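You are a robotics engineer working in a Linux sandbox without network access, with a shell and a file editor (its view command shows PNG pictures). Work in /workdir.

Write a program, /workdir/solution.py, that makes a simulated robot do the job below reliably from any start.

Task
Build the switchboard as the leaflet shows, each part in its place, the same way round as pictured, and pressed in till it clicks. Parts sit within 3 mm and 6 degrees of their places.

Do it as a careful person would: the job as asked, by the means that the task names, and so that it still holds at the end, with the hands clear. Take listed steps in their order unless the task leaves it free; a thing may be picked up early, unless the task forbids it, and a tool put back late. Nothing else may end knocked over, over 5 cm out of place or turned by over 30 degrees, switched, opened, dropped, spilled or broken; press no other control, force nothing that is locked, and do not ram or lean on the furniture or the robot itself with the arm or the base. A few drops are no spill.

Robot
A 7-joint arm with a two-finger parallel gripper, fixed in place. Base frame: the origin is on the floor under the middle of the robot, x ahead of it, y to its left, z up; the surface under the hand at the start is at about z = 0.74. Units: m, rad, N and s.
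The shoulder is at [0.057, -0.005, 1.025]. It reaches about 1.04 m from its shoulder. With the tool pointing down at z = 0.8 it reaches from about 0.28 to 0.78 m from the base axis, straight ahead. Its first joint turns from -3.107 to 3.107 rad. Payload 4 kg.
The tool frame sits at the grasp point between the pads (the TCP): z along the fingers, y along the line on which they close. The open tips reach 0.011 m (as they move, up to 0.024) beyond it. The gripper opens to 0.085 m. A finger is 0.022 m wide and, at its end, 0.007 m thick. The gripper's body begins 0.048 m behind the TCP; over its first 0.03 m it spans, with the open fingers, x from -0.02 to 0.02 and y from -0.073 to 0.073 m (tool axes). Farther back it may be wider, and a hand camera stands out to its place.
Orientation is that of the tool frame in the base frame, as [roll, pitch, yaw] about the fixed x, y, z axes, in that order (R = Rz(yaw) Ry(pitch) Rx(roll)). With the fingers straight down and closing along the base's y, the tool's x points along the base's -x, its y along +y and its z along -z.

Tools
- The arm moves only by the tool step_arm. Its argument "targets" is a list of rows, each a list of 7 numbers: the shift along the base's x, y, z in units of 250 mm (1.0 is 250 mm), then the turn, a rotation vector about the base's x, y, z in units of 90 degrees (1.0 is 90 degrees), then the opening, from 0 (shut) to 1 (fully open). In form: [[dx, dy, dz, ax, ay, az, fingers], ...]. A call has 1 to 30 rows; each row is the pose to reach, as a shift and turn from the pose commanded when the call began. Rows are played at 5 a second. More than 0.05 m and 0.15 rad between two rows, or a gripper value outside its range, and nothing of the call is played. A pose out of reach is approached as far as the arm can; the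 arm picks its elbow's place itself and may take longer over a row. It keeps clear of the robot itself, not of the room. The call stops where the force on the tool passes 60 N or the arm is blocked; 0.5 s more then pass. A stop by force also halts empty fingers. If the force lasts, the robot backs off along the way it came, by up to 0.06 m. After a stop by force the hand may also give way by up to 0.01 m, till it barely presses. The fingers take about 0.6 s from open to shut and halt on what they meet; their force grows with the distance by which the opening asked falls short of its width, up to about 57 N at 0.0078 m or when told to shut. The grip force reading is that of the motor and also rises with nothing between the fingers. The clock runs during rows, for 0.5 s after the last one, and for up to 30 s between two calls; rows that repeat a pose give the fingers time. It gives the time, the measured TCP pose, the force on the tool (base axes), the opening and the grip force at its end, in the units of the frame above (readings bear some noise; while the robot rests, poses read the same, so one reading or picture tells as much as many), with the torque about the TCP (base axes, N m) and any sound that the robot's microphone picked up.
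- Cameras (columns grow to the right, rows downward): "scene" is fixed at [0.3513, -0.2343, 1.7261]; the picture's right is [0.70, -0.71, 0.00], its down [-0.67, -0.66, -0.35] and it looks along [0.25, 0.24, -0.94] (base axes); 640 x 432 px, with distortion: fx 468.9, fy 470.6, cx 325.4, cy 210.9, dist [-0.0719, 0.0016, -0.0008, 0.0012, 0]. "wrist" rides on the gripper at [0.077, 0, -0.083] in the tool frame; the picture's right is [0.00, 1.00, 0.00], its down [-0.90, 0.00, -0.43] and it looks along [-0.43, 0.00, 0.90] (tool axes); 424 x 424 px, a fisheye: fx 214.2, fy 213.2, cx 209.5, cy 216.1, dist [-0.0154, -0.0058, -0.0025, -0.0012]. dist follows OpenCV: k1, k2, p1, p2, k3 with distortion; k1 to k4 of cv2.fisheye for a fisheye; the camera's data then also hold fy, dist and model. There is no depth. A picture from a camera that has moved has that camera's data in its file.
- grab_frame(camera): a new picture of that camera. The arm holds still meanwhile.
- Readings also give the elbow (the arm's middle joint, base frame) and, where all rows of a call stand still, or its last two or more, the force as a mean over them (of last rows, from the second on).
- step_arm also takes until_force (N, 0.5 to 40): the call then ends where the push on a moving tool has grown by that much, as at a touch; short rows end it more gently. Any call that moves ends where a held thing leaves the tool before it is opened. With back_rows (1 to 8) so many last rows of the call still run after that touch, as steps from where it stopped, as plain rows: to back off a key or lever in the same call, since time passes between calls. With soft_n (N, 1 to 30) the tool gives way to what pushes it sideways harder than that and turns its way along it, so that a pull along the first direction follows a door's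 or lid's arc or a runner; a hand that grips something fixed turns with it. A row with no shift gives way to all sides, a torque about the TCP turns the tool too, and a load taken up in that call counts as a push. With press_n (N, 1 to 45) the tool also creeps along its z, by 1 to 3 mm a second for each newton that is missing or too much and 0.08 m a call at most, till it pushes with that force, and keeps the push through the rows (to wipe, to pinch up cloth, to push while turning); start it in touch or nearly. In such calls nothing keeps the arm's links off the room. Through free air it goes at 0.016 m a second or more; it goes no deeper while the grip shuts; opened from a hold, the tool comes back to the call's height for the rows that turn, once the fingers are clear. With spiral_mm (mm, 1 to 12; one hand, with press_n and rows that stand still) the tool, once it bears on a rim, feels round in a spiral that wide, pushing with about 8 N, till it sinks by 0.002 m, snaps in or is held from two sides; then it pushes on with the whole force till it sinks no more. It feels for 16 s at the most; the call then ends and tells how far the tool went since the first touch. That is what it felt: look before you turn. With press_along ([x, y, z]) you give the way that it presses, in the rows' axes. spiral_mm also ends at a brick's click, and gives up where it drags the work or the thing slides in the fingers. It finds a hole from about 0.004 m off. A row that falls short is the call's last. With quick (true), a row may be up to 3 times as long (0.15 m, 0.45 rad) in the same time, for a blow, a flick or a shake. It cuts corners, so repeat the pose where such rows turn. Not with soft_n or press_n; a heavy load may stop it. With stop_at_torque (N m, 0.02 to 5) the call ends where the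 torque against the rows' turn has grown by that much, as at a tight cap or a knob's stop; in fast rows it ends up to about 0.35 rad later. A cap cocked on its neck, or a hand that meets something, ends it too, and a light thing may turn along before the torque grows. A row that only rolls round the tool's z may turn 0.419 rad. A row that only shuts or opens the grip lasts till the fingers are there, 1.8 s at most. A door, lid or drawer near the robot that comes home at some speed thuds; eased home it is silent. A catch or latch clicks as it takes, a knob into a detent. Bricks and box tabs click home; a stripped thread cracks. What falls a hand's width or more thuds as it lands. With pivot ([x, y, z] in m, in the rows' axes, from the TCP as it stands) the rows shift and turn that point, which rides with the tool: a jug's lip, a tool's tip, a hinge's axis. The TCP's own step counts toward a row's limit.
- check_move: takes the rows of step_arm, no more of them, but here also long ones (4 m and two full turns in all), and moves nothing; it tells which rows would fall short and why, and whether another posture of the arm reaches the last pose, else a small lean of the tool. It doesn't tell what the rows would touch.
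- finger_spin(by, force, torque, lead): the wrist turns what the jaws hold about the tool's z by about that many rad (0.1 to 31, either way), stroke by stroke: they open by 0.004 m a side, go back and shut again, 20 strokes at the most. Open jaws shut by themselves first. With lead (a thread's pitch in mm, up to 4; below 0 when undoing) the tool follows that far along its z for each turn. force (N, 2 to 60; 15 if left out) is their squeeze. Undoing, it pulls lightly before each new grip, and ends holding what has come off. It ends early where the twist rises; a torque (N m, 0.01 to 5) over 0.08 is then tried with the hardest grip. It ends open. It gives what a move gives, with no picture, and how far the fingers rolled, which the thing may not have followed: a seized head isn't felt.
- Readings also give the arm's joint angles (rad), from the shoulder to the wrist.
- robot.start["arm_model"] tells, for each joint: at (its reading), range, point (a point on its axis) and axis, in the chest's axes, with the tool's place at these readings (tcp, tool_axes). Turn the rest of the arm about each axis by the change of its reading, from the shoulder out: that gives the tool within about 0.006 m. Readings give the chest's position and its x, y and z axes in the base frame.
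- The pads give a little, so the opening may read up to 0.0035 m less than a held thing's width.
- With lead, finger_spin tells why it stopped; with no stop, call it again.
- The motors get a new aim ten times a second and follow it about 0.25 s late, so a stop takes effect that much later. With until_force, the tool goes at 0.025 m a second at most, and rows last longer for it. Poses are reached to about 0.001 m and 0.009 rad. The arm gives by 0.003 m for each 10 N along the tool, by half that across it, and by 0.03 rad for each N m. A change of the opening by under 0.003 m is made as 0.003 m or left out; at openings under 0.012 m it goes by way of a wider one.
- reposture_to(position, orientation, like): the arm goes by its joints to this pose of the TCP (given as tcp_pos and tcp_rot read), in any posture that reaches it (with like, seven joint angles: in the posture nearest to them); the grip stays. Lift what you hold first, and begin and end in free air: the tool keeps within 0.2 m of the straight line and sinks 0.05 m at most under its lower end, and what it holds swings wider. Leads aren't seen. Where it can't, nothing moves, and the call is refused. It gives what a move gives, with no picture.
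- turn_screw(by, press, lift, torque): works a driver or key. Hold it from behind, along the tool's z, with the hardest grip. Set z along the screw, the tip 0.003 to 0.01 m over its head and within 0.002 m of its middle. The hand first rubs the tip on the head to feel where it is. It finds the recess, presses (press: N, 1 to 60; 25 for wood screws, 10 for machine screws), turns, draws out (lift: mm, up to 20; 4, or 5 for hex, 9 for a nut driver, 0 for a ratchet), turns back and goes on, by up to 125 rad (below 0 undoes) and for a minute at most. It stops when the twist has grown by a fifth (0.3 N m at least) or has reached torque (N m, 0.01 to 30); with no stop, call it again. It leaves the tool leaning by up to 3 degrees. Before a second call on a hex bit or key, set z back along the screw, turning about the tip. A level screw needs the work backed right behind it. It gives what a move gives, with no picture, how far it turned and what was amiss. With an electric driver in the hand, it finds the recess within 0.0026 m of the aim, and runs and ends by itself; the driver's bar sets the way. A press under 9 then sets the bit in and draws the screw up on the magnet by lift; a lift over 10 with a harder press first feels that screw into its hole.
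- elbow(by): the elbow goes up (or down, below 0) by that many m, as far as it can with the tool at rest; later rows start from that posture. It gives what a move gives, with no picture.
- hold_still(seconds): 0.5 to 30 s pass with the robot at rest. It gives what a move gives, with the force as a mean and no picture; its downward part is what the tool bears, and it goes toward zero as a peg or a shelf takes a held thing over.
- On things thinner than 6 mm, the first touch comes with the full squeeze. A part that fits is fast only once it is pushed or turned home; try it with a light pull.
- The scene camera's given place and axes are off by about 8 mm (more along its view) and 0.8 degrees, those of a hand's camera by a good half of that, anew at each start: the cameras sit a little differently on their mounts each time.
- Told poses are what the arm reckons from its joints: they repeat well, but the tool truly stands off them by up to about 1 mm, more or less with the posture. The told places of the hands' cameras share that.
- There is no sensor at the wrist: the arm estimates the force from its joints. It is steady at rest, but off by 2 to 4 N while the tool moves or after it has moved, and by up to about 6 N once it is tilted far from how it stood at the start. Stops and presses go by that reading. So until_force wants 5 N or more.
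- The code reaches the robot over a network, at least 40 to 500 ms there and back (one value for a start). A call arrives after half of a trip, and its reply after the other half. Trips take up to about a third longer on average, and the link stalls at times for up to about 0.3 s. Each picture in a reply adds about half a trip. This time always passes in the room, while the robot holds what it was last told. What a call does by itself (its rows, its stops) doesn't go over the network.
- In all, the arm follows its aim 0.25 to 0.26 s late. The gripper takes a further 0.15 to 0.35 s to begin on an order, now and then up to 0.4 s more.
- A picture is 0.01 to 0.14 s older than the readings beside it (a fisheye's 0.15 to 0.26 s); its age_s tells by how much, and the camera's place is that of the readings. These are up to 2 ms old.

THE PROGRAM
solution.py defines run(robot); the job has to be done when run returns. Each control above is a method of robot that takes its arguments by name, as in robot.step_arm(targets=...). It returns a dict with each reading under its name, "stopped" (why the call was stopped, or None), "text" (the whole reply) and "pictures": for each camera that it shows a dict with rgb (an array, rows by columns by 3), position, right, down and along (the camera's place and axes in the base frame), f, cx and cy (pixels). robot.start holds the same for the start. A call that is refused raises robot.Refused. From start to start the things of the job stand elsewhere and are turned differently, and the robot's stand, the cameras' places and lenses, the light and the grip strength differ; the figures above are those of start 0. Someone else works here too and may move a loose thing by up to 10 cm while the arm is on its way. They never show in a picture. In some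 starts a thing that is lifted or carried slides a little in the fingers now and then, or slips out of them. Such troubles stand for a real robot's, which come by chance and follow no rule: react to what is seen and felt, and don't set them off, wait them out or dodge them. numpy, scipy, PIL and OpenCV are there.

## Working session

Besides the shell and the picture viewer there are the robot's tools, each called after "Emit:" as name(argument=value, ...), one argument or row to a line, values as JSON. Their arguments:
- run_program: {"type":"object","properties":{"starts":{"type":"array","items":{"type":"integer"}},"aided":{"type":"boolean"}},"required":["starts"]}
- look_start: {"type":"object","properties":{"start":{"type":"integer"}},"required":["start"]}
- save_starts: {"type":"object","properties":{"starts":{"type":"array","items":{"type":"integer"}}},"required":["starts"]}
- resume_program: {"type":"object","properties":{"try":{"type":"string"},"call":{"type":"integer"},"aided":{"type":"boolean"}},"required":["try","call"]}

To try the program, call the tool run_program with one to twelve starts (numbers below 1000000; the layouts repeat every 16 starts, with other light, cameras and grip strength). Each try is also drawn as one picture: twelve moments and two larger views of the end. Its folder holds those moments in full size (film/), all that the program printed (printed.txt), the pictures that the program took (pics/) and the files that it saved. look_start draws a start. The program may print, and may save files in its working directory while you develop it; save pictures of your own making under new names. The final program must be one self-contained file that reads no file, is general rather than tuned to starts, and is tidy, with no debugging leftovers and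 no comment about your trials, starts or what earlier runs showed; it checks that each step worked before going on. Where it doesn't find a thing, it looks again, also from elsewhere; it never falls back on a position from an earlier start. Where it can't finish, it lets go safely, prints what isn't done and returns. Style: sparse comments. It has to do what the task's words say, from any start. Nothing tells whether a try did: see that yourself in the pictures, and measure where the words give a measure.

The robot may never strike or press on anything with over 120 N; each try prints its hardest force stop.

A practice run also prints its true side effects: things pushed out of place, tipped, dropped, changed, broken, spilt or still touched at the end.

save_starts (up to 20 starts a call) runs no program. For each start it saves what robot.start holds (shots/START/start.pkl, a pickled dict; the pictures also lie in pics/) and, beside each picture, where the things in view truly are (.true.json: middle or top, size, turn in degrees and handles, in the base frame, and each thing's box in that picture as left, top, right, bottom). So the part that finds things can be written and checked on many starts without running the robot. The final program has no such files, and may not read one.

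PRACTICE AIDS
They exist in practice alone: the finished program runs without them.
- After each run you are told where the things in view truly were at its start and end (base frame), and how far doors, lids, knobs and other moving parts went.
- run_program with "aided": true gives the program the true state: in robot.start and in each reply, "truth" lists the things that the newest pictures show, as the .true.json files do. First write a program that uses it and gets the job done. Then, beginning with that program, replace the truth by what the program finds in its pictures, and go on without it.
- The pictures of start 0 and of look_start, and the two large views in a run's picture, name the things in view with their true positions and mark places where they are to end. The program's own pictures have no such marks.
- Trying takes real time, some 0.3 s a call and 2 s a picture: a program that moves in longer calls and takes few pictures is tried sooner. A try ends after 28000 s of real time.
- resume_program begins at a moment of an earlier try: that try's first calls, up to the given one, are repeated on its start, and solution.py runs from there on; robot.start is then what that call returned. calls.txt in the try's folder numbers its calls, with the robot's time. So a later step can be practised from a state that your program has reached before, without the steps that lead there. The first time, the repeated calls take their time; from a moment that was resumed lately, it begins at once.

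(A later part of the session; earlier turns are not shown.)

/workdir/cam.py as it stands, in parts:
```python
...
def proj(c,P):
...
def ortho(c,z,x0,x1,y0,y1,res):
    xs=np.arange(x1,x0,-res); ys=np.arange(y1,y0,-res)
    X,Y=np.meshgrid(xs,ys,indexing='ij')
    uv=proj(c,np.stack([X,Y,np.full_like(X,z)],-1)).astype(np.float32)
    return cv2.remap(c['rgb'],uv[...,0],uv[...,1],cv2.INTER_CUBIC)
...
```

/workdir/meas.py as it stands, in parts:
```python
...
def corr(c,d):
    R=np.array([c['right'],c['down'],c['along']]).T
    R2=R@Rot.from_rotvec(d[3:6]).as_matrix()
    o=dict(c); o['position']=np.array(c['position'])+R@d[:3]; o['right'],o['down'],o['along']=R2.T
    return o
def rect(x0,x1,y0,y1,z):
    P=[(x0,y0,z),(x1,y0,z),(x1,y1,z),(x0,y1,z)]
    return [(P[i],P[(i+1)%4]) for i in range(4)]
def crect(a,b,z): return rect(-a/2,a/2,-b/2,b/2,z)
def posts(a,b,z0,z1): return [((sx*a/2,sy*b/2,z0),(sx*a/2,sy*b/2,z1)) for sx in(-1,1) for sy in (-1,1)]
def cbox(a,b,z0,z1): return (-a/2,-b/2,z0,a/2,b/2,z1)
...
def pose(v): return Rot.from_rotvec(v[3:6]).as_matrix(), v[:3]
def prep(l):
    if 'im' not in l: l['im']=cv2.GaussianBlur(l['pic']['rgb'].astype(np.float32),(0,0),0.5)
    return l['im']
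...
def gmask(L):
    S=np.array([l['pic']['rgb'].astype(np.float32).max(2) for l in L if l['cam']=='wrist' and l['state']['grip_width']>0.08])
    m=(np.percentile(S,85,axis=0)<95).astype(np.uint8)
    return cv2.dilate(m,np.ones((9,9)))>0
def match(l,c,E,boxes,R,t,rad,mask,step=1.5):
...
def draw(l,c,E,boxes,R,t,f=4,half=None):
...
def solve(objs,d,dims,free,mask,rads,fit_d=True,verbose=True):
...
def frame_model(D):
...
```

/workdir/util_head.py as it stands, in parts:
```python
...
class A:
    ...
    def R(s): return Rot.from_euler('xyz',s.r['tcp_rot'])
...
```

View /workdir/v/a.png

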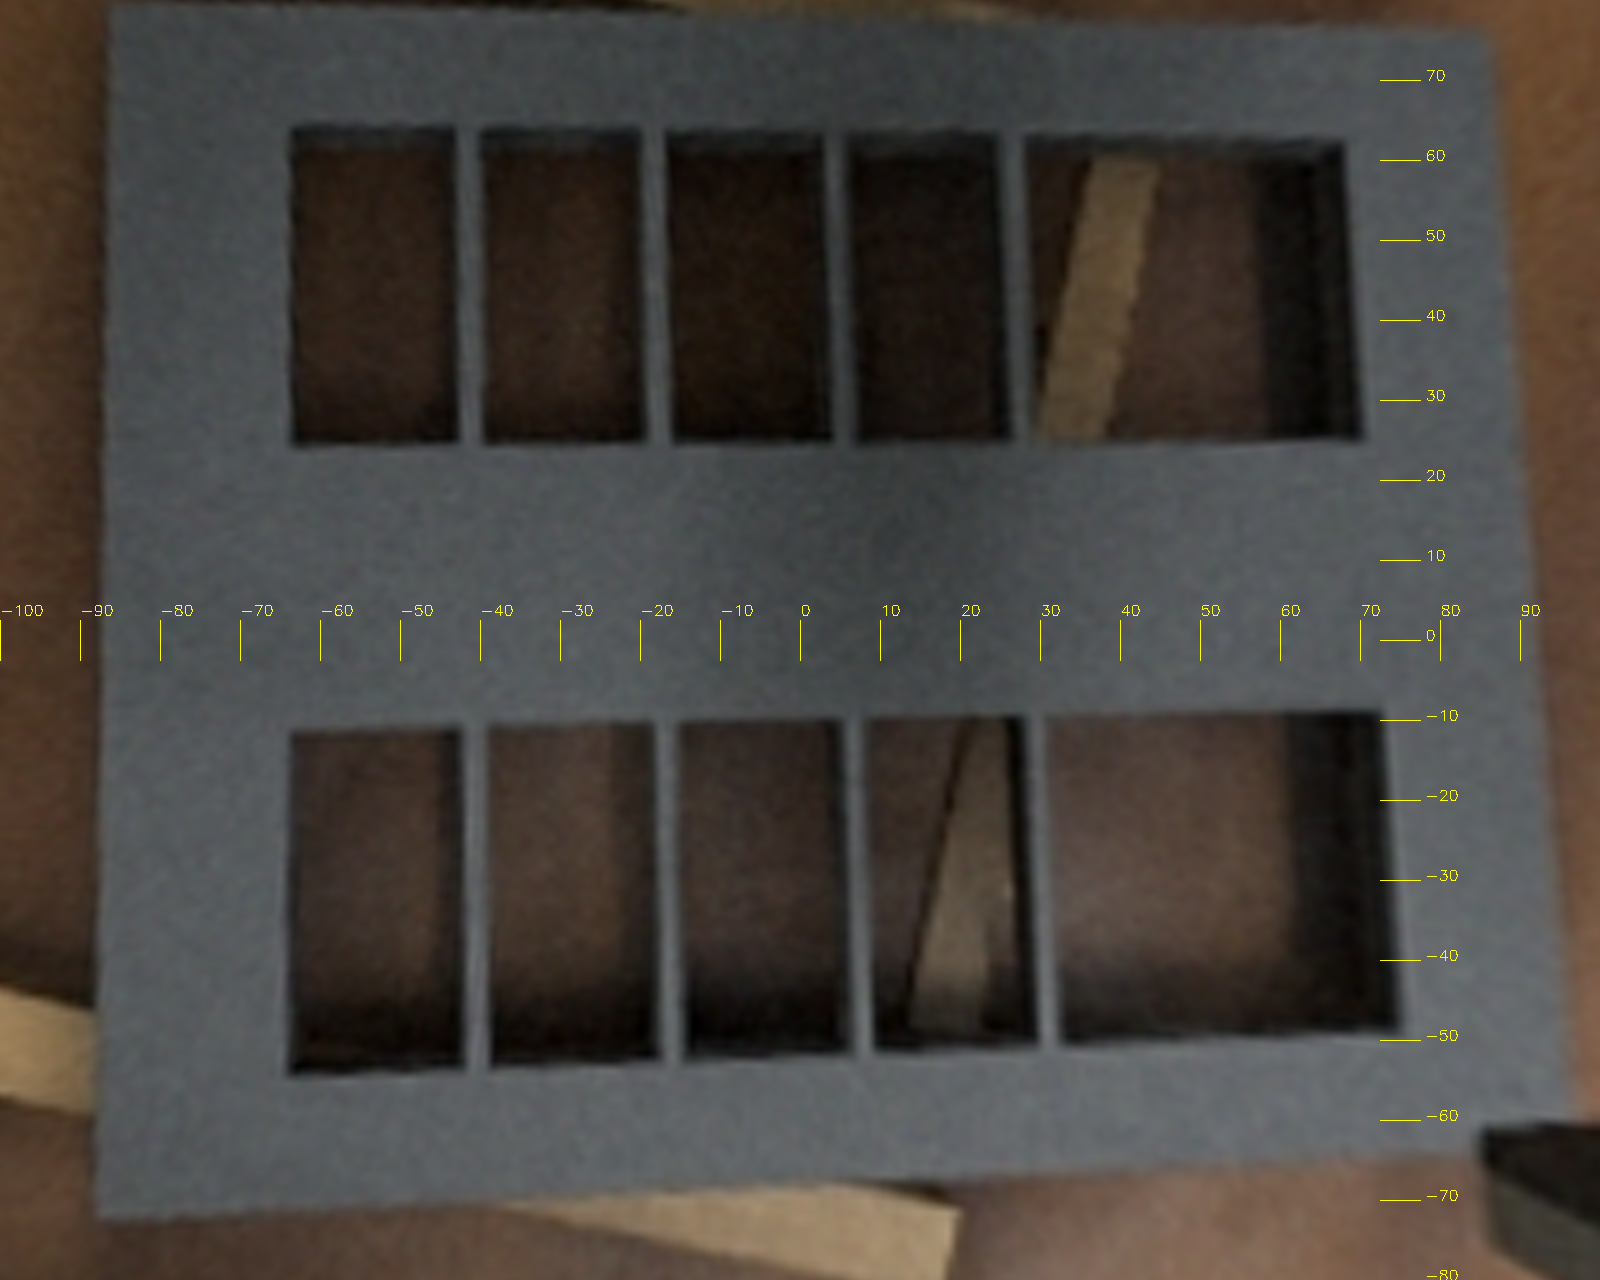

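```bash
cd /workdir; python3 - <<'E'
from meas import *
L=pickle.load(open('runs/004_start0/log.pkl','rb')); mask=gmask(L)
N=lambda n:[l for l in L if l['name']==n]
dims=dict(fa=175,fb=141,x0=-56.25,p=22.5,w=20,xw=45,ww=42,ry=36.5,l=39,l2=39)
v=np.array([0.534,-0.011,0.758,0,0,np.radians(-165)]); R,t=pose(v)
E=np.array(crect(175,141,0),float)
# coarse: silhouette score over camera translation
P=np.concatenate([np.linspace(a,b,30)[1:-1] for a,b in E]); inn=P*[1-3/175*2,1-3/141*2,1]; out=P*[1+3/175*2,1+3/141*2,1]
def score(d):
    s=0
    for l in N('frame'):
        c=corr(l['pic'],d); im=prep(l); b=np.log(im[...,2]+5)-np.log(im[...,0]+5)
        f=lambda Q:map_coordinates(b,proj(c,Q@R.T*1e-3+t).T[::-1],order=1)
        s+=np.mean(f(inn)-f(out))
    return s
G=np.arange(-9,10,3)*1e-3
best=max(((score(np.array([x,y,z,0,0,0])),x,y,z) for x in G for y in G for z in G)); print(best)
d=np.r_[best[1:],0,0,0]
def top(D):
    E,B=frame_model(D); return [e for e in E if e[0][2]==0],B
o=dict(model=lambda D:(crect(175,141,0),frame_model(D)[1]),views=N('frame'),v=v)
d,dims=solve([o],d,dims,[],mask,[4,3])
o['model']=top
d,dims=solve([o],d,dims,list(dims)[2:],mask,[3,2,2,1.5]); print(dims,o['v'])
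o['model']=frame_model
d,dims=solve([o],d,dims,list(dims),mask,[1.5,1.5]); print({k:round(float(v),2) for k,v in dims.items()},o['v'])
pickle.dump((d,o['v'],dims),open('m1.pkl','wb'))
E,B=frame_model(dims); R,t=pose(o['v'])
cv2.imwrite('v/a.png',np.hstack([draw(l,corr(l['pic'],d),E,B,R,t,3,420) for l in N('frame')[3:6:2]]))
E
```

```text
(np.float32(3.8607545), np.float64(-0.009000000000000001), np.float64(0.006), np.float64(0.0))
4 n 2744 med 0.193 [-10.2345   3.667   -2.3481  -7.5136   1.8025   1.3833]
3 n 2765 med 0.153 [-10.32     3.77    -3.0524  -8.3664   2.1943   2.3361]
[np.float64(0.14), np.float64(0.16), np.float64(0.13), np.float64(0.16), np.float64(0.2), np.float64(0.13), np.float64(0.16)]
3 n 8066 med 0.173 [-10.3333   3.9012  -3.2485  -8.5058   1.8587   4.1323]
2 n 8069 med 0.17 [-10.3304   3.858   -3.253   -8.672    1.7087   4.593 ]
2 n 8068 med 0.171 [-10.3271   3.8579  -3.2543  -8.6737   1.6807   4.6263]
1.5 n 8059 med 0.17 [-10.3345   3.8474  -3.2532  -8.7077   1.7205   4.6273]
[np.float64(0.16), np.float64(0.18), np.float64(0.14), np.float64(0.15), np.float64(0.23), np.float64(0.18), np.float64(0.16)]
{'fa': 175, 'fb': 141, 'x0': np.float64(-56.27745539986427), 'p': np.float64(22.548940156663182), 'w': np.float64(19.861134059372944), 'xw': np.float64(45.20262155847354), 'ww': np.float64(42.53064113624049), 'ry': np.float64(36.156396660575105), 'l': np.float64(39.07214006303112), 'l2': np.float64(39.12796744356476)} [ 0.5348 -0.0112  0.7592  0.0001  0.0013 -2.8916]
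1.5 n 10823 med 0.194 [-10.4322   3.9931  -4.1475  -9.0125   2.026    4.2515]
1.5 n 10850 med 0.194 [-10.43     4.0003  -4.1641  -9.002    2.0078   4.2432]
[np.float64(0.18), np.float64(0.18), np.float64(0.17), np.float64(0.18), np.float64(0.24), np.float64(0.21), np.float64(0.2)]
{'fa': 175.88, 'fb': 141.77, 'x0': -56.6, 'p': 22.69, 'w': 20.07, 'xw': 45.47, 'ww': 42.83, 'ry': 36.36, 'l': 39.31, 'l2': 39.39} [ 0.5348 -0.0112  0.7593  0.      0.0015 -2.891 ]
```

View /workdir/v/a.png

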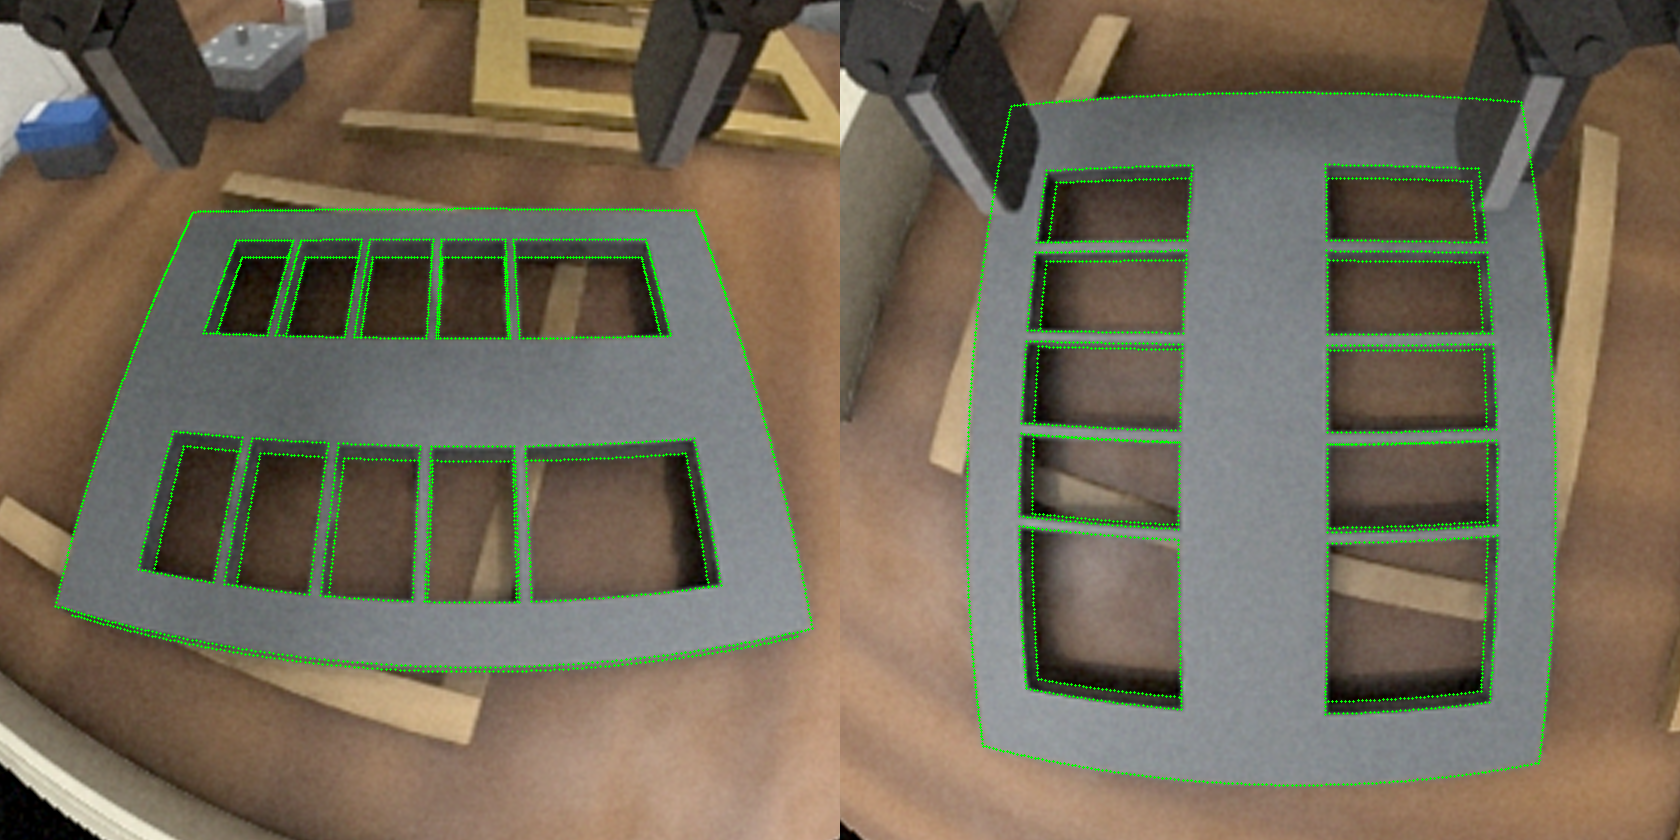

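```bash
cd /workdir; cat > m2.py <<'E'
from meas import *
L=pickle.load(open('runs/004_start0/log.pkl','rb')); mask=gmask(L)
N=lambda n:[l for l in L if l['name']==n]
d,vf,dims=pickle.load(open('m1.pkl','rb'))
d=np.array([-10.3345,3.8474,-3.2532,-8.7077,1.7205,4.6273])*1e-3
E
python3 - <<'E'
from m2 import *
# plane sweep for rim height
V=N('box')
for z in np.arange(0.776,0.80,0.002):
    S=np.array([ortho(corr(l['pic'],d),z,0.485,0.505,0.15,0.24,0.0005).astype(float).mean(2) for l in V if True])
    S=S/S.mean((1,2),keepdims=True)
    print(round(z,3),np.median(abs(S-np.median(S,0)),0).mean().round(4),end='; ')
ims=[]
for l in (V[4],V[9],V[6],V[2]):
    ims.append(cv2.resize(l['pic']['rgb'][::-1,::-1,::-1][120:400,20:420],None,fx=2,fy=2,interpolation=cv2.INTER_CUBIC))
cv2.imwrite('v/a.png',np.vstack([np.hstack(ims[:2]),np.hstack(ims[2:])]))
E
```

```text
0.776 0.184; 0.778 0.167; 0.78 0.1495; 0.782 0.1296; 0.784 0.1045; 0.786 0.0848; 0.788 0.095; 0.79 0.1156; 0.792 0.1332; 0.794 0.139; 0.796 0.1195; 0.798 0.0993; 0.8 0.0864; 
```

View /workdir/v/a.png

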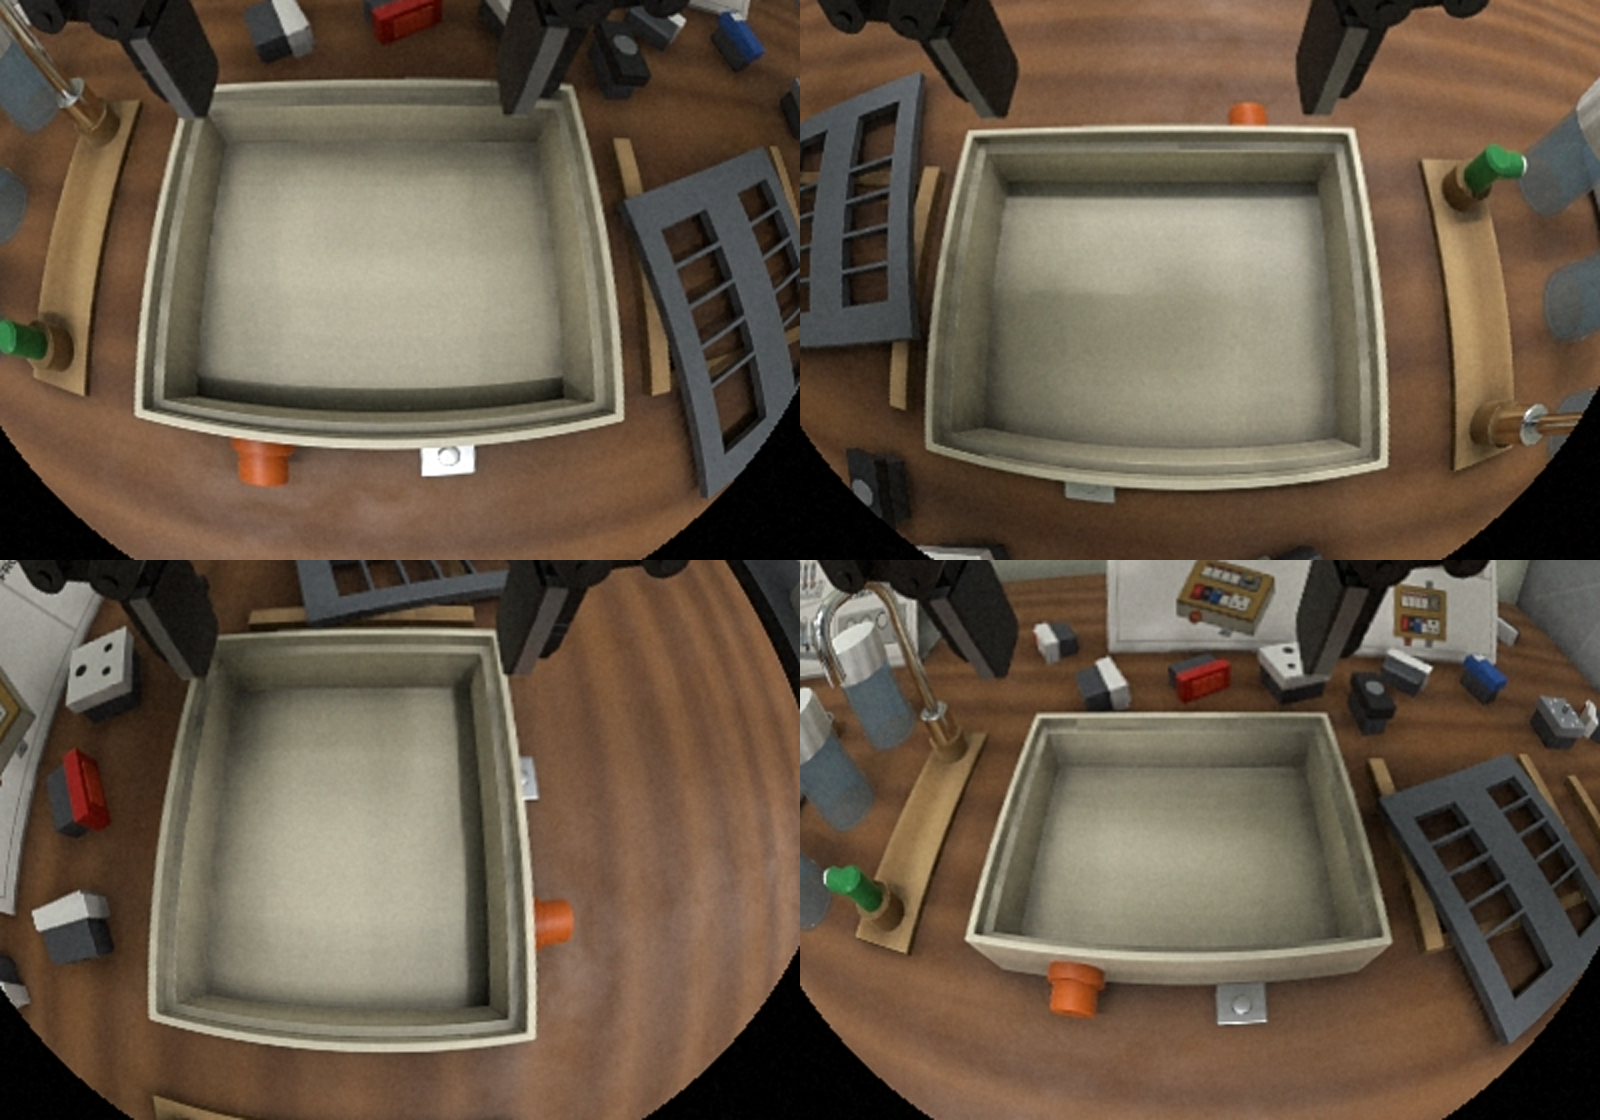

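```bash
cd /workdir; python3 - <<'E'
from m2 import *
V=N('box')
def ring(a,b,ia,ib,z0,z1): return [(-a/2,-b/2,z0,-ia/2,b/2,z1),(ia/2,-b/2,z0,a/2,b/2,z1),(-a/2,-b/2,z0,a/2,-ib/2,z1),(-a/2,ib/2,z0,a/2,b/2,z1)]
def box(D): return crect(D['a'],D['b'],0), ring(D['a'],D['b'],D['a']-6,D['b']-6,-45,0)
def box2(D): return crect(D['a'],D['b'],0)+crect(D['ia'],D['ib'],0), ring(D['a'],D['b'],D['ia'],D['ib'],-45,0)
o=dict(model=box,views=V,v=np.array([0.57,0.2,0.786,0,0,-np.pi/2]))
D=dict(a=184,b=150,ia=178,ib=144)
_,D=solve([o],d,D,[],mask,[8,5,3],fit_d=False); print(o['v'])
o['model']=box2
d2,D=solve([o],d,D,list(D),mask,[2,2,1.5],fit_d=False); print(o['v'],D)
d2,D=solve([o],d,D,list(D),mask,[2,2,1.5],fit_d=True); print(o['v'],D)
of=dict(model=lambda D:([e for e in frame_model(dims)[0] if e[0][2]==0],frame_model(dims)[1]),views=N('frame'),v=vf)
dims=dict(fa=175,fb=141,x0=-56.25,p=22.5,w=19.8,xw=45,ww=42.3,ry=36,l=39,l2=39)
d2,D=solve([o,of],d,D,list(D),mask,[2,2,1.5],fit_d=True); print(o['v'],of['v'],D)
pickle.dump((d2,o['v']),open('m2.pkl','wb'))
# cross-section of rim by photo-consistency
R,t=pose(o['v'])
ims=[]
for side in range(2):
    U,Z=np.meshgrid(np.arange(55,80,0.05) if side==0 else np.arange(72,97,0.05),np.arange(4,-16,-0.05))
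    S=[]
    for l in V:
        c=corr(l['pic'],d2); acc=0
        for s in np.linspace(-25,25,11):
            P=np.stack([s+0*U,U,Z],-1) if side==0 else np.stack([U,s+0*U,Z],-1)
            uv=proj(c,P@R.T*1e-3+t).astype(np.float32); acc=acc+cv2.remap(prep(l).mean(2),uv[...,0],uv[...,1],cv2.INTER_CUBIC)
        g=np.gradient(acc,axis=1); S.append(g/abs(g).max())
    S=np.mean(S,0); im=np.clip(128+S/abs(S).max()*300,0,255).astype(np.uint8); im=cv2.cvtColor(im,cv2.COLOR_GRAY2BGR)
    for k in range(0,500,100): cv2.line(im,(k,0),(k,400),(0,255,255)); cv2.putText(im,str(round(U[0,k])),(k,12),0,0.5,(0,0,255))
    for k in range(0,400,80): cv2.line(im,(0,k),(500,k),(0,255,255)); cv2.putText(im,str(round(Z[k,0])),(0,k+12),0,0.5,(0,0,255))
    ims.append(im)
cv2.imwrite('v/a.png',np.hstack(ims))
E
```

```text
8 n 5032 med 0.215 [-10.3345   3.8474  -3.2532  -8.7077   1.7205   4.6273]
5 n 5048 med 0.176 [-10.3345   3.8474  -3.2532  -8.7077   1.7205   4.6273]
3 n 5050 med 0.149 [-10.3345   3.8474  -3.2532  -8.7077   1.7205   4.6273]
[np.float64(0.11), np.float64(0.37), np.float64(0.33), np.float64(0.08), np.float64(0.14), np.float64(0.31), np.float64(0.22), np.float64(0.17), np.float64(0.09), np.float64(0.14), np.float64(0.11), np.float64(0.12)]
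[ 0.5753  0.2     0.7863  0.0018 -0.0018 -1.5764]
2 n 9916 med 0.148 [-10.3345   3.8474  -3.2532  -8.7077   1.7205   4.6273]
2 n 9902 med 0.149 [-10.3345   3.8474  -3.2532  -8.7077   1.7205   4.6273]
1.5 n 9898 med 0.149 [-10.3345   3.8474  -3.2532  -8.7077   1.7205   4.6273]
[np.float64(0.09), np.float64(0.27), np.float64(0.21), np.float64(0.11), np.float64(0.11), np.float64(0.2), np.float64(0.17), np.float64(0.2), np.float64(0.13), np.float64(0.16), np.float64(0.14), np.float64(0.1)]
[ 0.5753  0.1999  0.7859  0.0023 -0.0005 -1.5765] {'a': np.float64(184.52860862194976), 'b': np.float64(150.37035266074207), 'ia': np.float64(177.1482073224033), 'ib': np.float64(143.01792161934975)}
2 n 9923 med 0.132 [-11.1192   3.1071  -1.5005  -9.3697   7.0741  -1.0321]
2 n 9831 med 0.133 [-11.1213   3.0431  -1.3925  -9.5163   7.1682  -1.2879]
1.5 n 9830 med 0.132 [-11.131    3.0376  -1.3696  -9.5374   7.3651  -1.83  ]
[np.float64(0.1), np.float64(0.14), np.float64(0.19), np.float64(0.09), np.float64(0.1), np.float64(0.18), np.float64(0.16), np.float64(0.22), np.float64(0.1), np.float64(0.15), np.float64(0.18), np.float64(0.1)]
[ 0.5753  0.2001  0.785   0.0013 -0.0003 -1.5681] {'a': np.float64(183.40854961451174), 'b': np.float64(149.46742764947675), 'ia': np.float64(176.0596036051529), 'ib': np.float64(142.162589261669)}
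2 n 17909 med 0.162 [-10.4657   3.6229  -2.8533  -8.9613   2.6423   3.6813]
2 n 17972 med 0.162 [-10.4705   3.6657  -2.8624  -8.7887   2.7412   3.4451]
1.5 n 17938 med 0.162 [-10.4839   3.643   -2.8494  -8.8889   2.9099   3.05  ]
[np.float64(0.1), np.float64(0.22), np.float64(0.19), np.float64(0.11), np.float64(0.1), np.float64(0.19), np.float64(0.18), np.float64(0.21), np.float64(0.11), np.float64(0.17), np.float64(0.15), np.float64(0.09), np.float64(0.18), np.float64(0.18), np.float64(0.16), np.float64(0.19), np.float64(0.23), np.float64(0.23), np.float64(0.19)]
[ 0.5753  0.2     0.7856  0.0021 -0.0003 -1.5746] [ 0.5347 -0.0112  0.759   0.0008  0.0013 -2.8896] {'a': np.float64(184.3606724112588), 'b': np.float64(150.23292060463314), 'ia': np.float64(176.98238179692217), 'ib': np.float64(142.88744841130435)}
```

View /workdir/v/a.png

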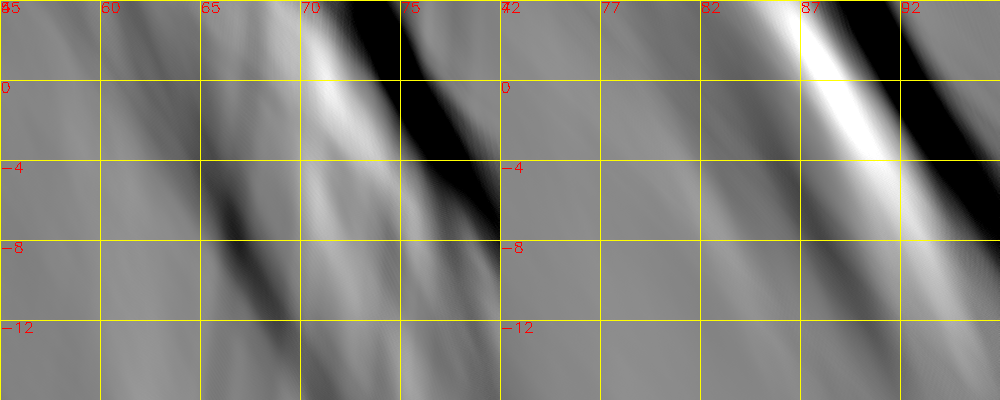

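```bash
cd /workdir; python3 - <<'E'
from m2 import *
d,vb=pickle.load(open('m2.pkl','rb'))
rnd=lambda D:{k:round(float(v),2) for k,v in D.items()}
def cover(D):
    a,b=184,150; E=crect(a,b,0)+crect(a,b,-D['h'])
    for y0,y1 in((D['y0'],D['y1']),(D['y2'],D['y3'])): E+=rect(D['x0'],D['x1'],y0,y1,0)+rect(D['x0'],D['x1'],y0,y1,-D['h2'])
    h=D['h']
    B=[(-92,-75,-h,D['x0'],75,0),(D['x1'],-75,-h,92,75,0),(-92,-75,-h,92,D['y0'],0),(-92,D['y1'],-h,92,D['y2'],0),(-92,D['y3'],-h,92,75,0)]
    return E,B
D=dict(h=8,h2=8,x0=-68,x1=68,y0=-59,y1=-13,y2=13,y3=59)
best=None
for ax in range(0,360,45):
    Rr=Rot.from_rotvec(np.radians(4)*np.array([np.cos(np.radians(ax)),np.sin(np.radians(ax)),0]))*Rot.from_euler('z',12,degrees=True)
    o=dict(model=cover,views=N('cover')[3:]+N('frame')[2:4],v=np.r_[0.486,-0.24,0.756,Rr.as_rotvec()])
    solve([o],d,D,[],mask,[5,3],fit_d=False,verbose=False)
    R,t=pose(o['v']); sc=sum(match(l,corr(l['pic'],d),*cover(D),R,t,1,mask)[4].sum() for l in o['views'])
    if best is None or sc>best[0]: best=(sc,o)
o=best[1]; _,D=solve([o],d,D,list(D),mask,[2,1.5,1.5],fit_d=False); print(rnd(D),o['v'])
def module(D):
    w,l,bw,bl,h,c,ch=D['w'],D['l'],D['bw'],D['bl'],D['h'],D['c'],D['ch']
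    E=crect(w,l,h)+crect(w,l,h-c)+posts(w,l,h-c,h)+posts(bw,bl,ch,h-c)
    if D['lying']: E+=crect(bw,bl,ch)[:0]+crect(bw-2*D['ci'],bl-2*D['ci'],0)
    else: E+=crect(bw,bl,D['cz'])
    return E,[cbox(w,l,h-c,h),cbox(bw,bl,ch,h-c),cbox(bw-2*D['ci'],bl-2*D['ci'],0,ch)]
def up(x,y,yaw): return np.r_[x,y,0.7405,0,0,np.radians(yaw)]
ims=[]
for nm,vs,v,w,bw in [('dimmer',N('dimmer'),up(0.673,-0.157,-93),44,40),('socket',N('socket'),up(0.732,0.111,-71),44,41),('fuse',N('socket'),up(0.693,0.056,-88),22,19),('bell',N('bell'),up(0.736,-0.088,-72),22,19)]:
    D=dict(w=w,l=44,bw=bw,bl=39,h=32,c=10,ch=2,ci=1,cz=2,lying=0)
    o=dict(model=module,views=vs,v=v)
    _,D=solve([o],d,D,[],mask,[4,3],fit_d=False,verbose=False)
    _,D=solve([o],d,D,['w','l','bw','bl','c','cz'],mask,[3,2,1.5],fit_d=False,verbose=False); print(nm,rnd(D),o['v'])
    R,t=pose(o['v']); ims.append(draw(vs[2],corr(vs[2]['pic'],d),*module(D),R,t,4,200))
for nm,vs,c,yaw,s in [('lamp',N('lamp'),(0.736,0.189),31,1),('sw',N('lamp'),(0.723,0.265),113,1),('sw',N('bell'),(0.748,-0.001),137,1),('sw',N('switch')+N('dimmer'),(0.683,-0.248),-131,1)]:
    best=None
    for zaz in (yaw+90,yaw-90):
        D=dict(w=22,l=44,bw=19,bl=38,h=32,c=10,ch=2,ci=1,cz=2,lying=1)
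        Rr=Rot.from_euler('z',zaz,degrees=True)*Rot.from_euler('y',85,degrees=True)
        o=dict(model=module,views=vs,v=np.r_[np.array([*c,0.751])-Rr.apply([0,0,0.017]),Rr.as_rotvec()])
        solve([o],d,D,[],mask,[4,3],fit_d=False,verbose=False)
        R,t=pose(o['v']); sc=sum(match(l,corr(l['pic'],d),*module(D),R,t,1,mask)[4].sum() for l in o['views'])
        if best is None or sc>best[0]: best=(sc,o,zaz)
    o=best[1]
    _,D=solve([o],d,D,['w','l','bw','bl','c','h'],mask,[2,1.5,1.5],fit_d=False,verbose=False);R,t=pose(o['v']); print(nm,yaw,best[2],rnd(D),t,R[:,2],R[:,1])
    ims.append(draw(vs[2],corr(vs[2]['pic'],d),*module(D),R,t,4,200))
cv2.imwrite('v/a.png',np.vstack([np.hstack(ims[:4]),np.hstack(ims[4:])]))
E
```

```text
2 n 3933 med 0.234 [-10.4839   3.643   -2.8494  -8.8889   2.9099   3.05  ]
1.5 n 3911 med 0.231 [-10.4839   3.643   -2.8494  -8.8889   2.9099   3.05  ]
1.5 n 3910 med 0.23 [-10.4839   3.643   -2.8494  -8.8889   2.9099   3.05  ]
[np.float64(0.23), np.float64(0.18), np.float64(0.26), np.float64(0.32)]
{'h': 8.55, 'h2': 6.9, 'x0': -68.28, 'x1': 68.6, 'y0': -59.03, 'y1': -12.8, 'y2': 12.93, 'y3': 59.26} [ 0.4852 -0.2401  0.7568 -0.0315 -0.0677  0.2147]
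dimmer {'w': 44.5, 'l': 44.5, 'bw': 41.28, 'bl': 37.6, 'h': 32.0, 'c': 10.67, 'ch': 2.0, 'ci': 1.0, 'cz': 2.82, 'lying': 0.0} [ 0.6726 -0.1576  0.741  -0.0045 -0.0018 -1.628 ]
socket {'w': 44.38, 'l': 44.63, 'bw': 41.06, 'bl': 37.69, 'h': 32.0, 'c': 11.07, 'ch': 2.0, 'ci': 1.0, 'cz': 2.43, 'lying': 0.0} [ 0.7326  0.1106  0.7407 -0.0002  0.004  -1.2416]
fuse {'w': 21.74, 'l': 44.32, 'bw': 18.66, 'bl': 37.39, 'h': 32.0, 'c': 10.62, 'ch': 2.0, 'ci': 1.0, 'cz': 2.88, 'lying': 0.0} [ 0.6931  0.0555  0.7407 -0.0024 -0.0037 -1.5302]
bell {'w': 21.94, 'l': 44.45, 'bw': 15.0, 'bl': 38.21, 'h': 32.0, 'c': 11.19, 'ch': 2.0, 'ci': 1.0, 'cz': -0.25, 'lying': 0.0} [ 0.7358 -0.0889  0.7412  0.0034 -0.0219 -1.2601]
lamp 31 -59 {'w': 27.74, 'l': 40.19, 'bw': 21.84, 'bl': 38.68, 'h': 31.26, 'c': 9.59, 'ch': 2.0, 'ci': 1.0, 'cz': 2.0, 'lying': 1.0} [0.7291 0.2052 0.7497] [ 0.506  -0.8601  0.0642] [0.8608 0.5083 0.0253]
sw 113 23 {'w': 20.54, 'l': 43.31, 'bw': 6.99, 'bl': 36.9, 'h': 31.94, 'c': 10.63, 'ch': 2.0, 'ci': 1.0, 'cz': 2.0, 'lying': 1.0} [0.7075 0.2578 0.7503] [0.9062 0.3833 0.1784] [-0.4083  0.903   0.1338]
sw 137 47 {'w': 16.27, 'l': 45.07, 'bw': 10.25, 'bl': 35.95, 'h': 32.33, 'c': 10.56, 'ch': 2.0, 'ci': 1.0, 'cz': 2.0, 'lying': 1.0} [ 0.7356 -0.0147  0.7536] [0.684  0.7272 0.0573] [-0.7256  0.6864 -0.0498]
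sw -131 -41 {'w': 18.67, 'l': 42.15, 'bw': 15.7, 'bl': 36.77, 'h': 35.8, 'c': 12.13, 'ch': 2.0, 'ci': 1.0, 'cz': 2.0, 'lying': 1.0} [ 0.6675 -0.2351  0.7539] [ 0.8323 -0.5529  0.0397] [0.5409 0.8257 0.1599]
```

View /workdir/v/a.png

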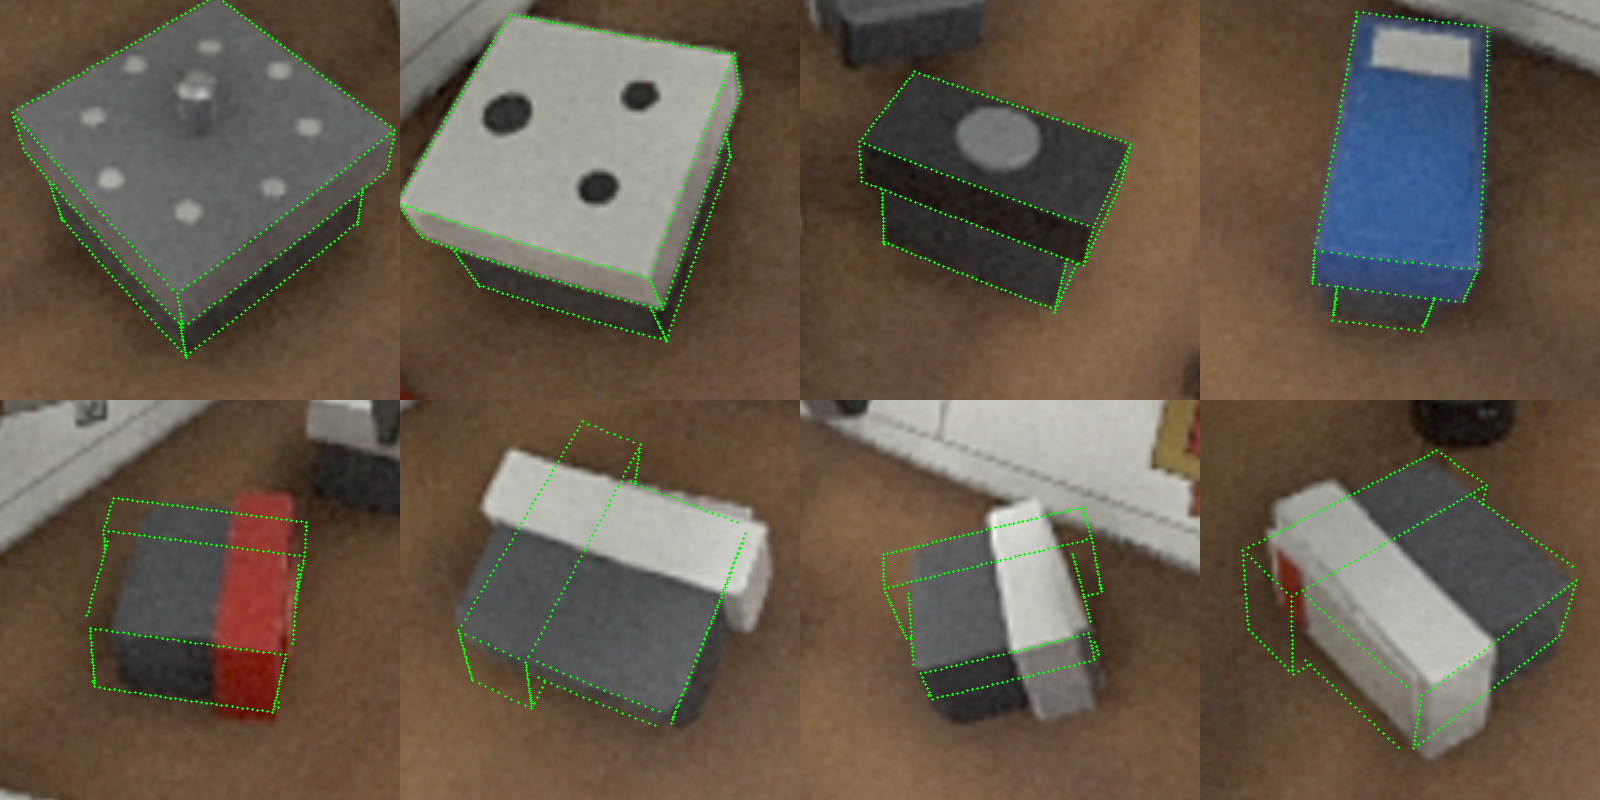

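```bash
cd /workdir; python3 - <<'E'
from m2 import *
d,vb=pickle.load(open('m2.pkl','rb'))
rnd=lambda D:{k:round(float(v),2) for k,v in D.items()}
def module(D):
    w,l,bw,bl,h,c,ch=D['w'],D['l'],D['bw'],D['bl'],D['h'],D['c'],D['ch']
    E=crect(w,l,h)+crect(w,l,h-c)+posts(w,l,h-c,h)+posts(bw,bl,ch,h-c)+crect(bw-2*D['ci'],bl-2*D['ci'],0)
    E+=[(a[0],b[0]) for a,b in zip(posts(bw-2*D['ci'],bl-2*D['ci'],0,0),posts(bw,bl,ch,ch))]
    return E,[cbox(w,l,h-c,h),cbox(bw,bl,ch,h-c),cbox(bw-2*D['ci'],bl-2*D['ci'],0,ch)]
ims=[]
for nm,vs,c,yaw,s in [('lamp',N('lamp')+N('socket'),(0.736,0.189),31,1),('sw',N('lamp'),(0.723,0.265),113,1),('sw',N('bell'),(0.748,-0.001),137,1),('sw',N('switch')+N('dimmer'),(0.683,-0.248),-131,1)]:
    best=None
    for zaz in (yaw,yaw+180):
        D=dict(w=22,l=44.4,bw=18.7,bl=37.7,h=32,c=10.5,ch=3,ci=1.5)
        Rr=Rot.from_euler('z',zaz,degrees=True)*Rot.from_euler('y',85,degrees=True)
        o=dict(model=module,views=vs,v=np.r_[np.array([*c,0.7515])-Rr.apply([0,0,0.0175]),Rr.as_rotvec()])
        solve([o],d,D,[],mask,[3,2],fit_d=False,verbose=False)
        R,t=pose(o['v']); sc=sum(match(l,corr(l['pic'],d),*module(D),R,t,1,mask)[4].sum() for l in o['views'])
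        if best is None or sc>best[0]: best=(sc,o,zaz)
    o=best[1]
    _,D=solve([o],d,D,['w','l','bw','bl','c','h','ch','ci'],mask,[2,1.5,1.5],fit_d=False,verbose=False);R,t=pose(o['v']); print(nm,yaw,best[2],rnd(D),t,R[:,2],R[:,1])
    for k in (0,2): ims.append(draw(vs[k],corr(vs[k]['pic'],d),*module(D),R,t,4,200))
cv2.imwrite('v/a.png',np.vstack([np.hstack(ims[:4]),np.hstack(ims[4:])]))
E
```

```text
lamp 31 211 {'w': 21.51, 'l': 44.13, 'bw': 17.66, 'bl': 37.84, 'h': 31.46, 'c': 11.59, 'ch': 2.09, 'ci': 1.17} [0.7501 0.1964 0.751 ] [-0.8596 -0.5061  0.0699] [ 0.5076 -0.8616  0.0035]
sw 113 293 {'w': 22.33, 'l': 44.16, 'bw': 20.51, 'bl': 39.1, 'h': 26.81, 'c': 11.7, 'ch': 14.48, 'ci': 1.36} [0.7183 0.2756 0.7497] [ 0.3888 -0.9155  0.1031] [0.92   0.3917 0.0086]
sw 137 317 {'w': 21.69, 'l': 44.43, 'bw': 18.83, 'bl': 37.85, 'h': 31.79, 'c': 11.94, 'ch': 2.95, 'ci': 1.47} [0.7351 0.01   0.7497] [ 0.7247 -0.6821  0.098 ] [0.6851 0.7285 0.0043]
sw -131 49 {'w': 21.23, 'l': 44.43, 'bw': 18.57, 'bl': 37.94, 'h': 34.63, 'c': 11.98, 'ch': -10.78, 'ci': 1.09} [ 0.6697 -0.2633  0.7492] [0.6508 0.7499 0.1192] [-0.7548  0.6559 -0.0048]
```

View /workdir/v/a.png

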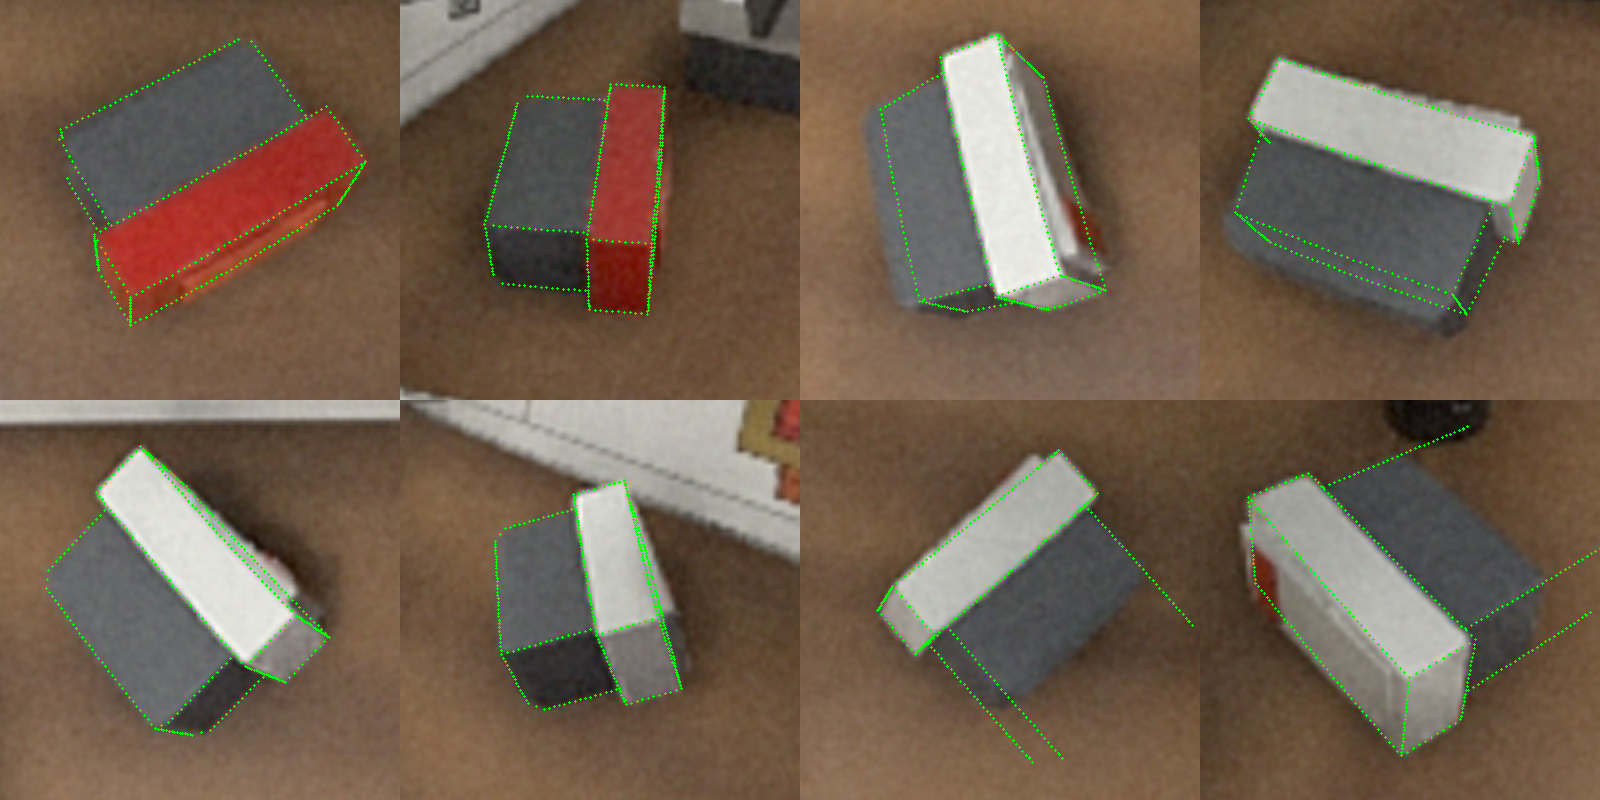

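```bash
cd /workdir; cat > m3.py <<'E'
from m2 import *
import sys
H=N('hand')
def tip(w): return -32.4+ 0+np.sqrt(57.15**2-(w/2-5.3)**2) 
for w in (85,64.2,51.3,38,25.1,13.3,0): print(w,round(tip(w),1),end='; ')
def edges(b):
    x0,y0,z0,x1,y1,z1=b
    return rect(x0,x1,y0,y1,z0)+rect(x0,x1,y0,y1,z1)+[((x,y,z0),(x,y,z1)) for x in(x0,x1) for y in(y0,y1)]
def model(w):
    t=tip(w); E=[]
    for s in(-1,1):
        E+=edges((-11,s*w/2,t-38,11,s*(w/2+7),t))
    E+=edges((-68,-20,-108,-38,20,-72))
    Rc=np.array([[0,1,0],[-0.903,0,-0.43],[-0.43,0,0.903]]).T
    E+=[tuple(Rc@np.array(p)+[77,0,-83] for p in e) for e in edges((-13,-13,-28,13,13,0))]
    E+=edges((40,-46,-160,72,46,-135))
    for z,r in((-100,38),(-140,43),(-200,46),(-260,46)):
        a=np.linspace(0,2*np.pi,25); P=np.c_[r*np.cos(a),r*np.sin(a),z+0*a]; E+=list(zip(P[:-1],P[1:]))
    return E
ims=[]
off=np.array(eval(sys.argv[1]))
for l in [H[1],H[3],H[5],H[6]]:
    s=l['state']; R=Rot.from_euler('xyz',s['tcp_rot']).as_matrix(); t=np.array(s['tcp_pos'])
    f=3.6; im=cv2.resize(np.clip((l['pic']['rgb'][...,::-1]/255.)**0.55*300,0,255).astype(np.uint8),None,fx=f,fy=f,interpolation=cv2.INTER_CUBIC)
    for a,b in model(s['grip_width']*1e3):
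        u=((proj(l['pic'],np.array([a,b])@R.T*1e-3+t)+off+0.5)*f).astype(int); cv2.line(im,tuple(u[0]),tuple(u[1]),(0,255,0),1)
    ims.append(im[0:700,1000:1800])
cv2.imwrite('v/a.png',np.vstack([np.hstack(ims[:2]),np.hstack(ims[2:])]))
E
python3 m3.py "[0,0]"
```

```text
85 11.0; 64.2 18.1; 51.3 21.0; 38 23.1; 25.1 24.3; 13.3 24.7; 0 24.5; 
```

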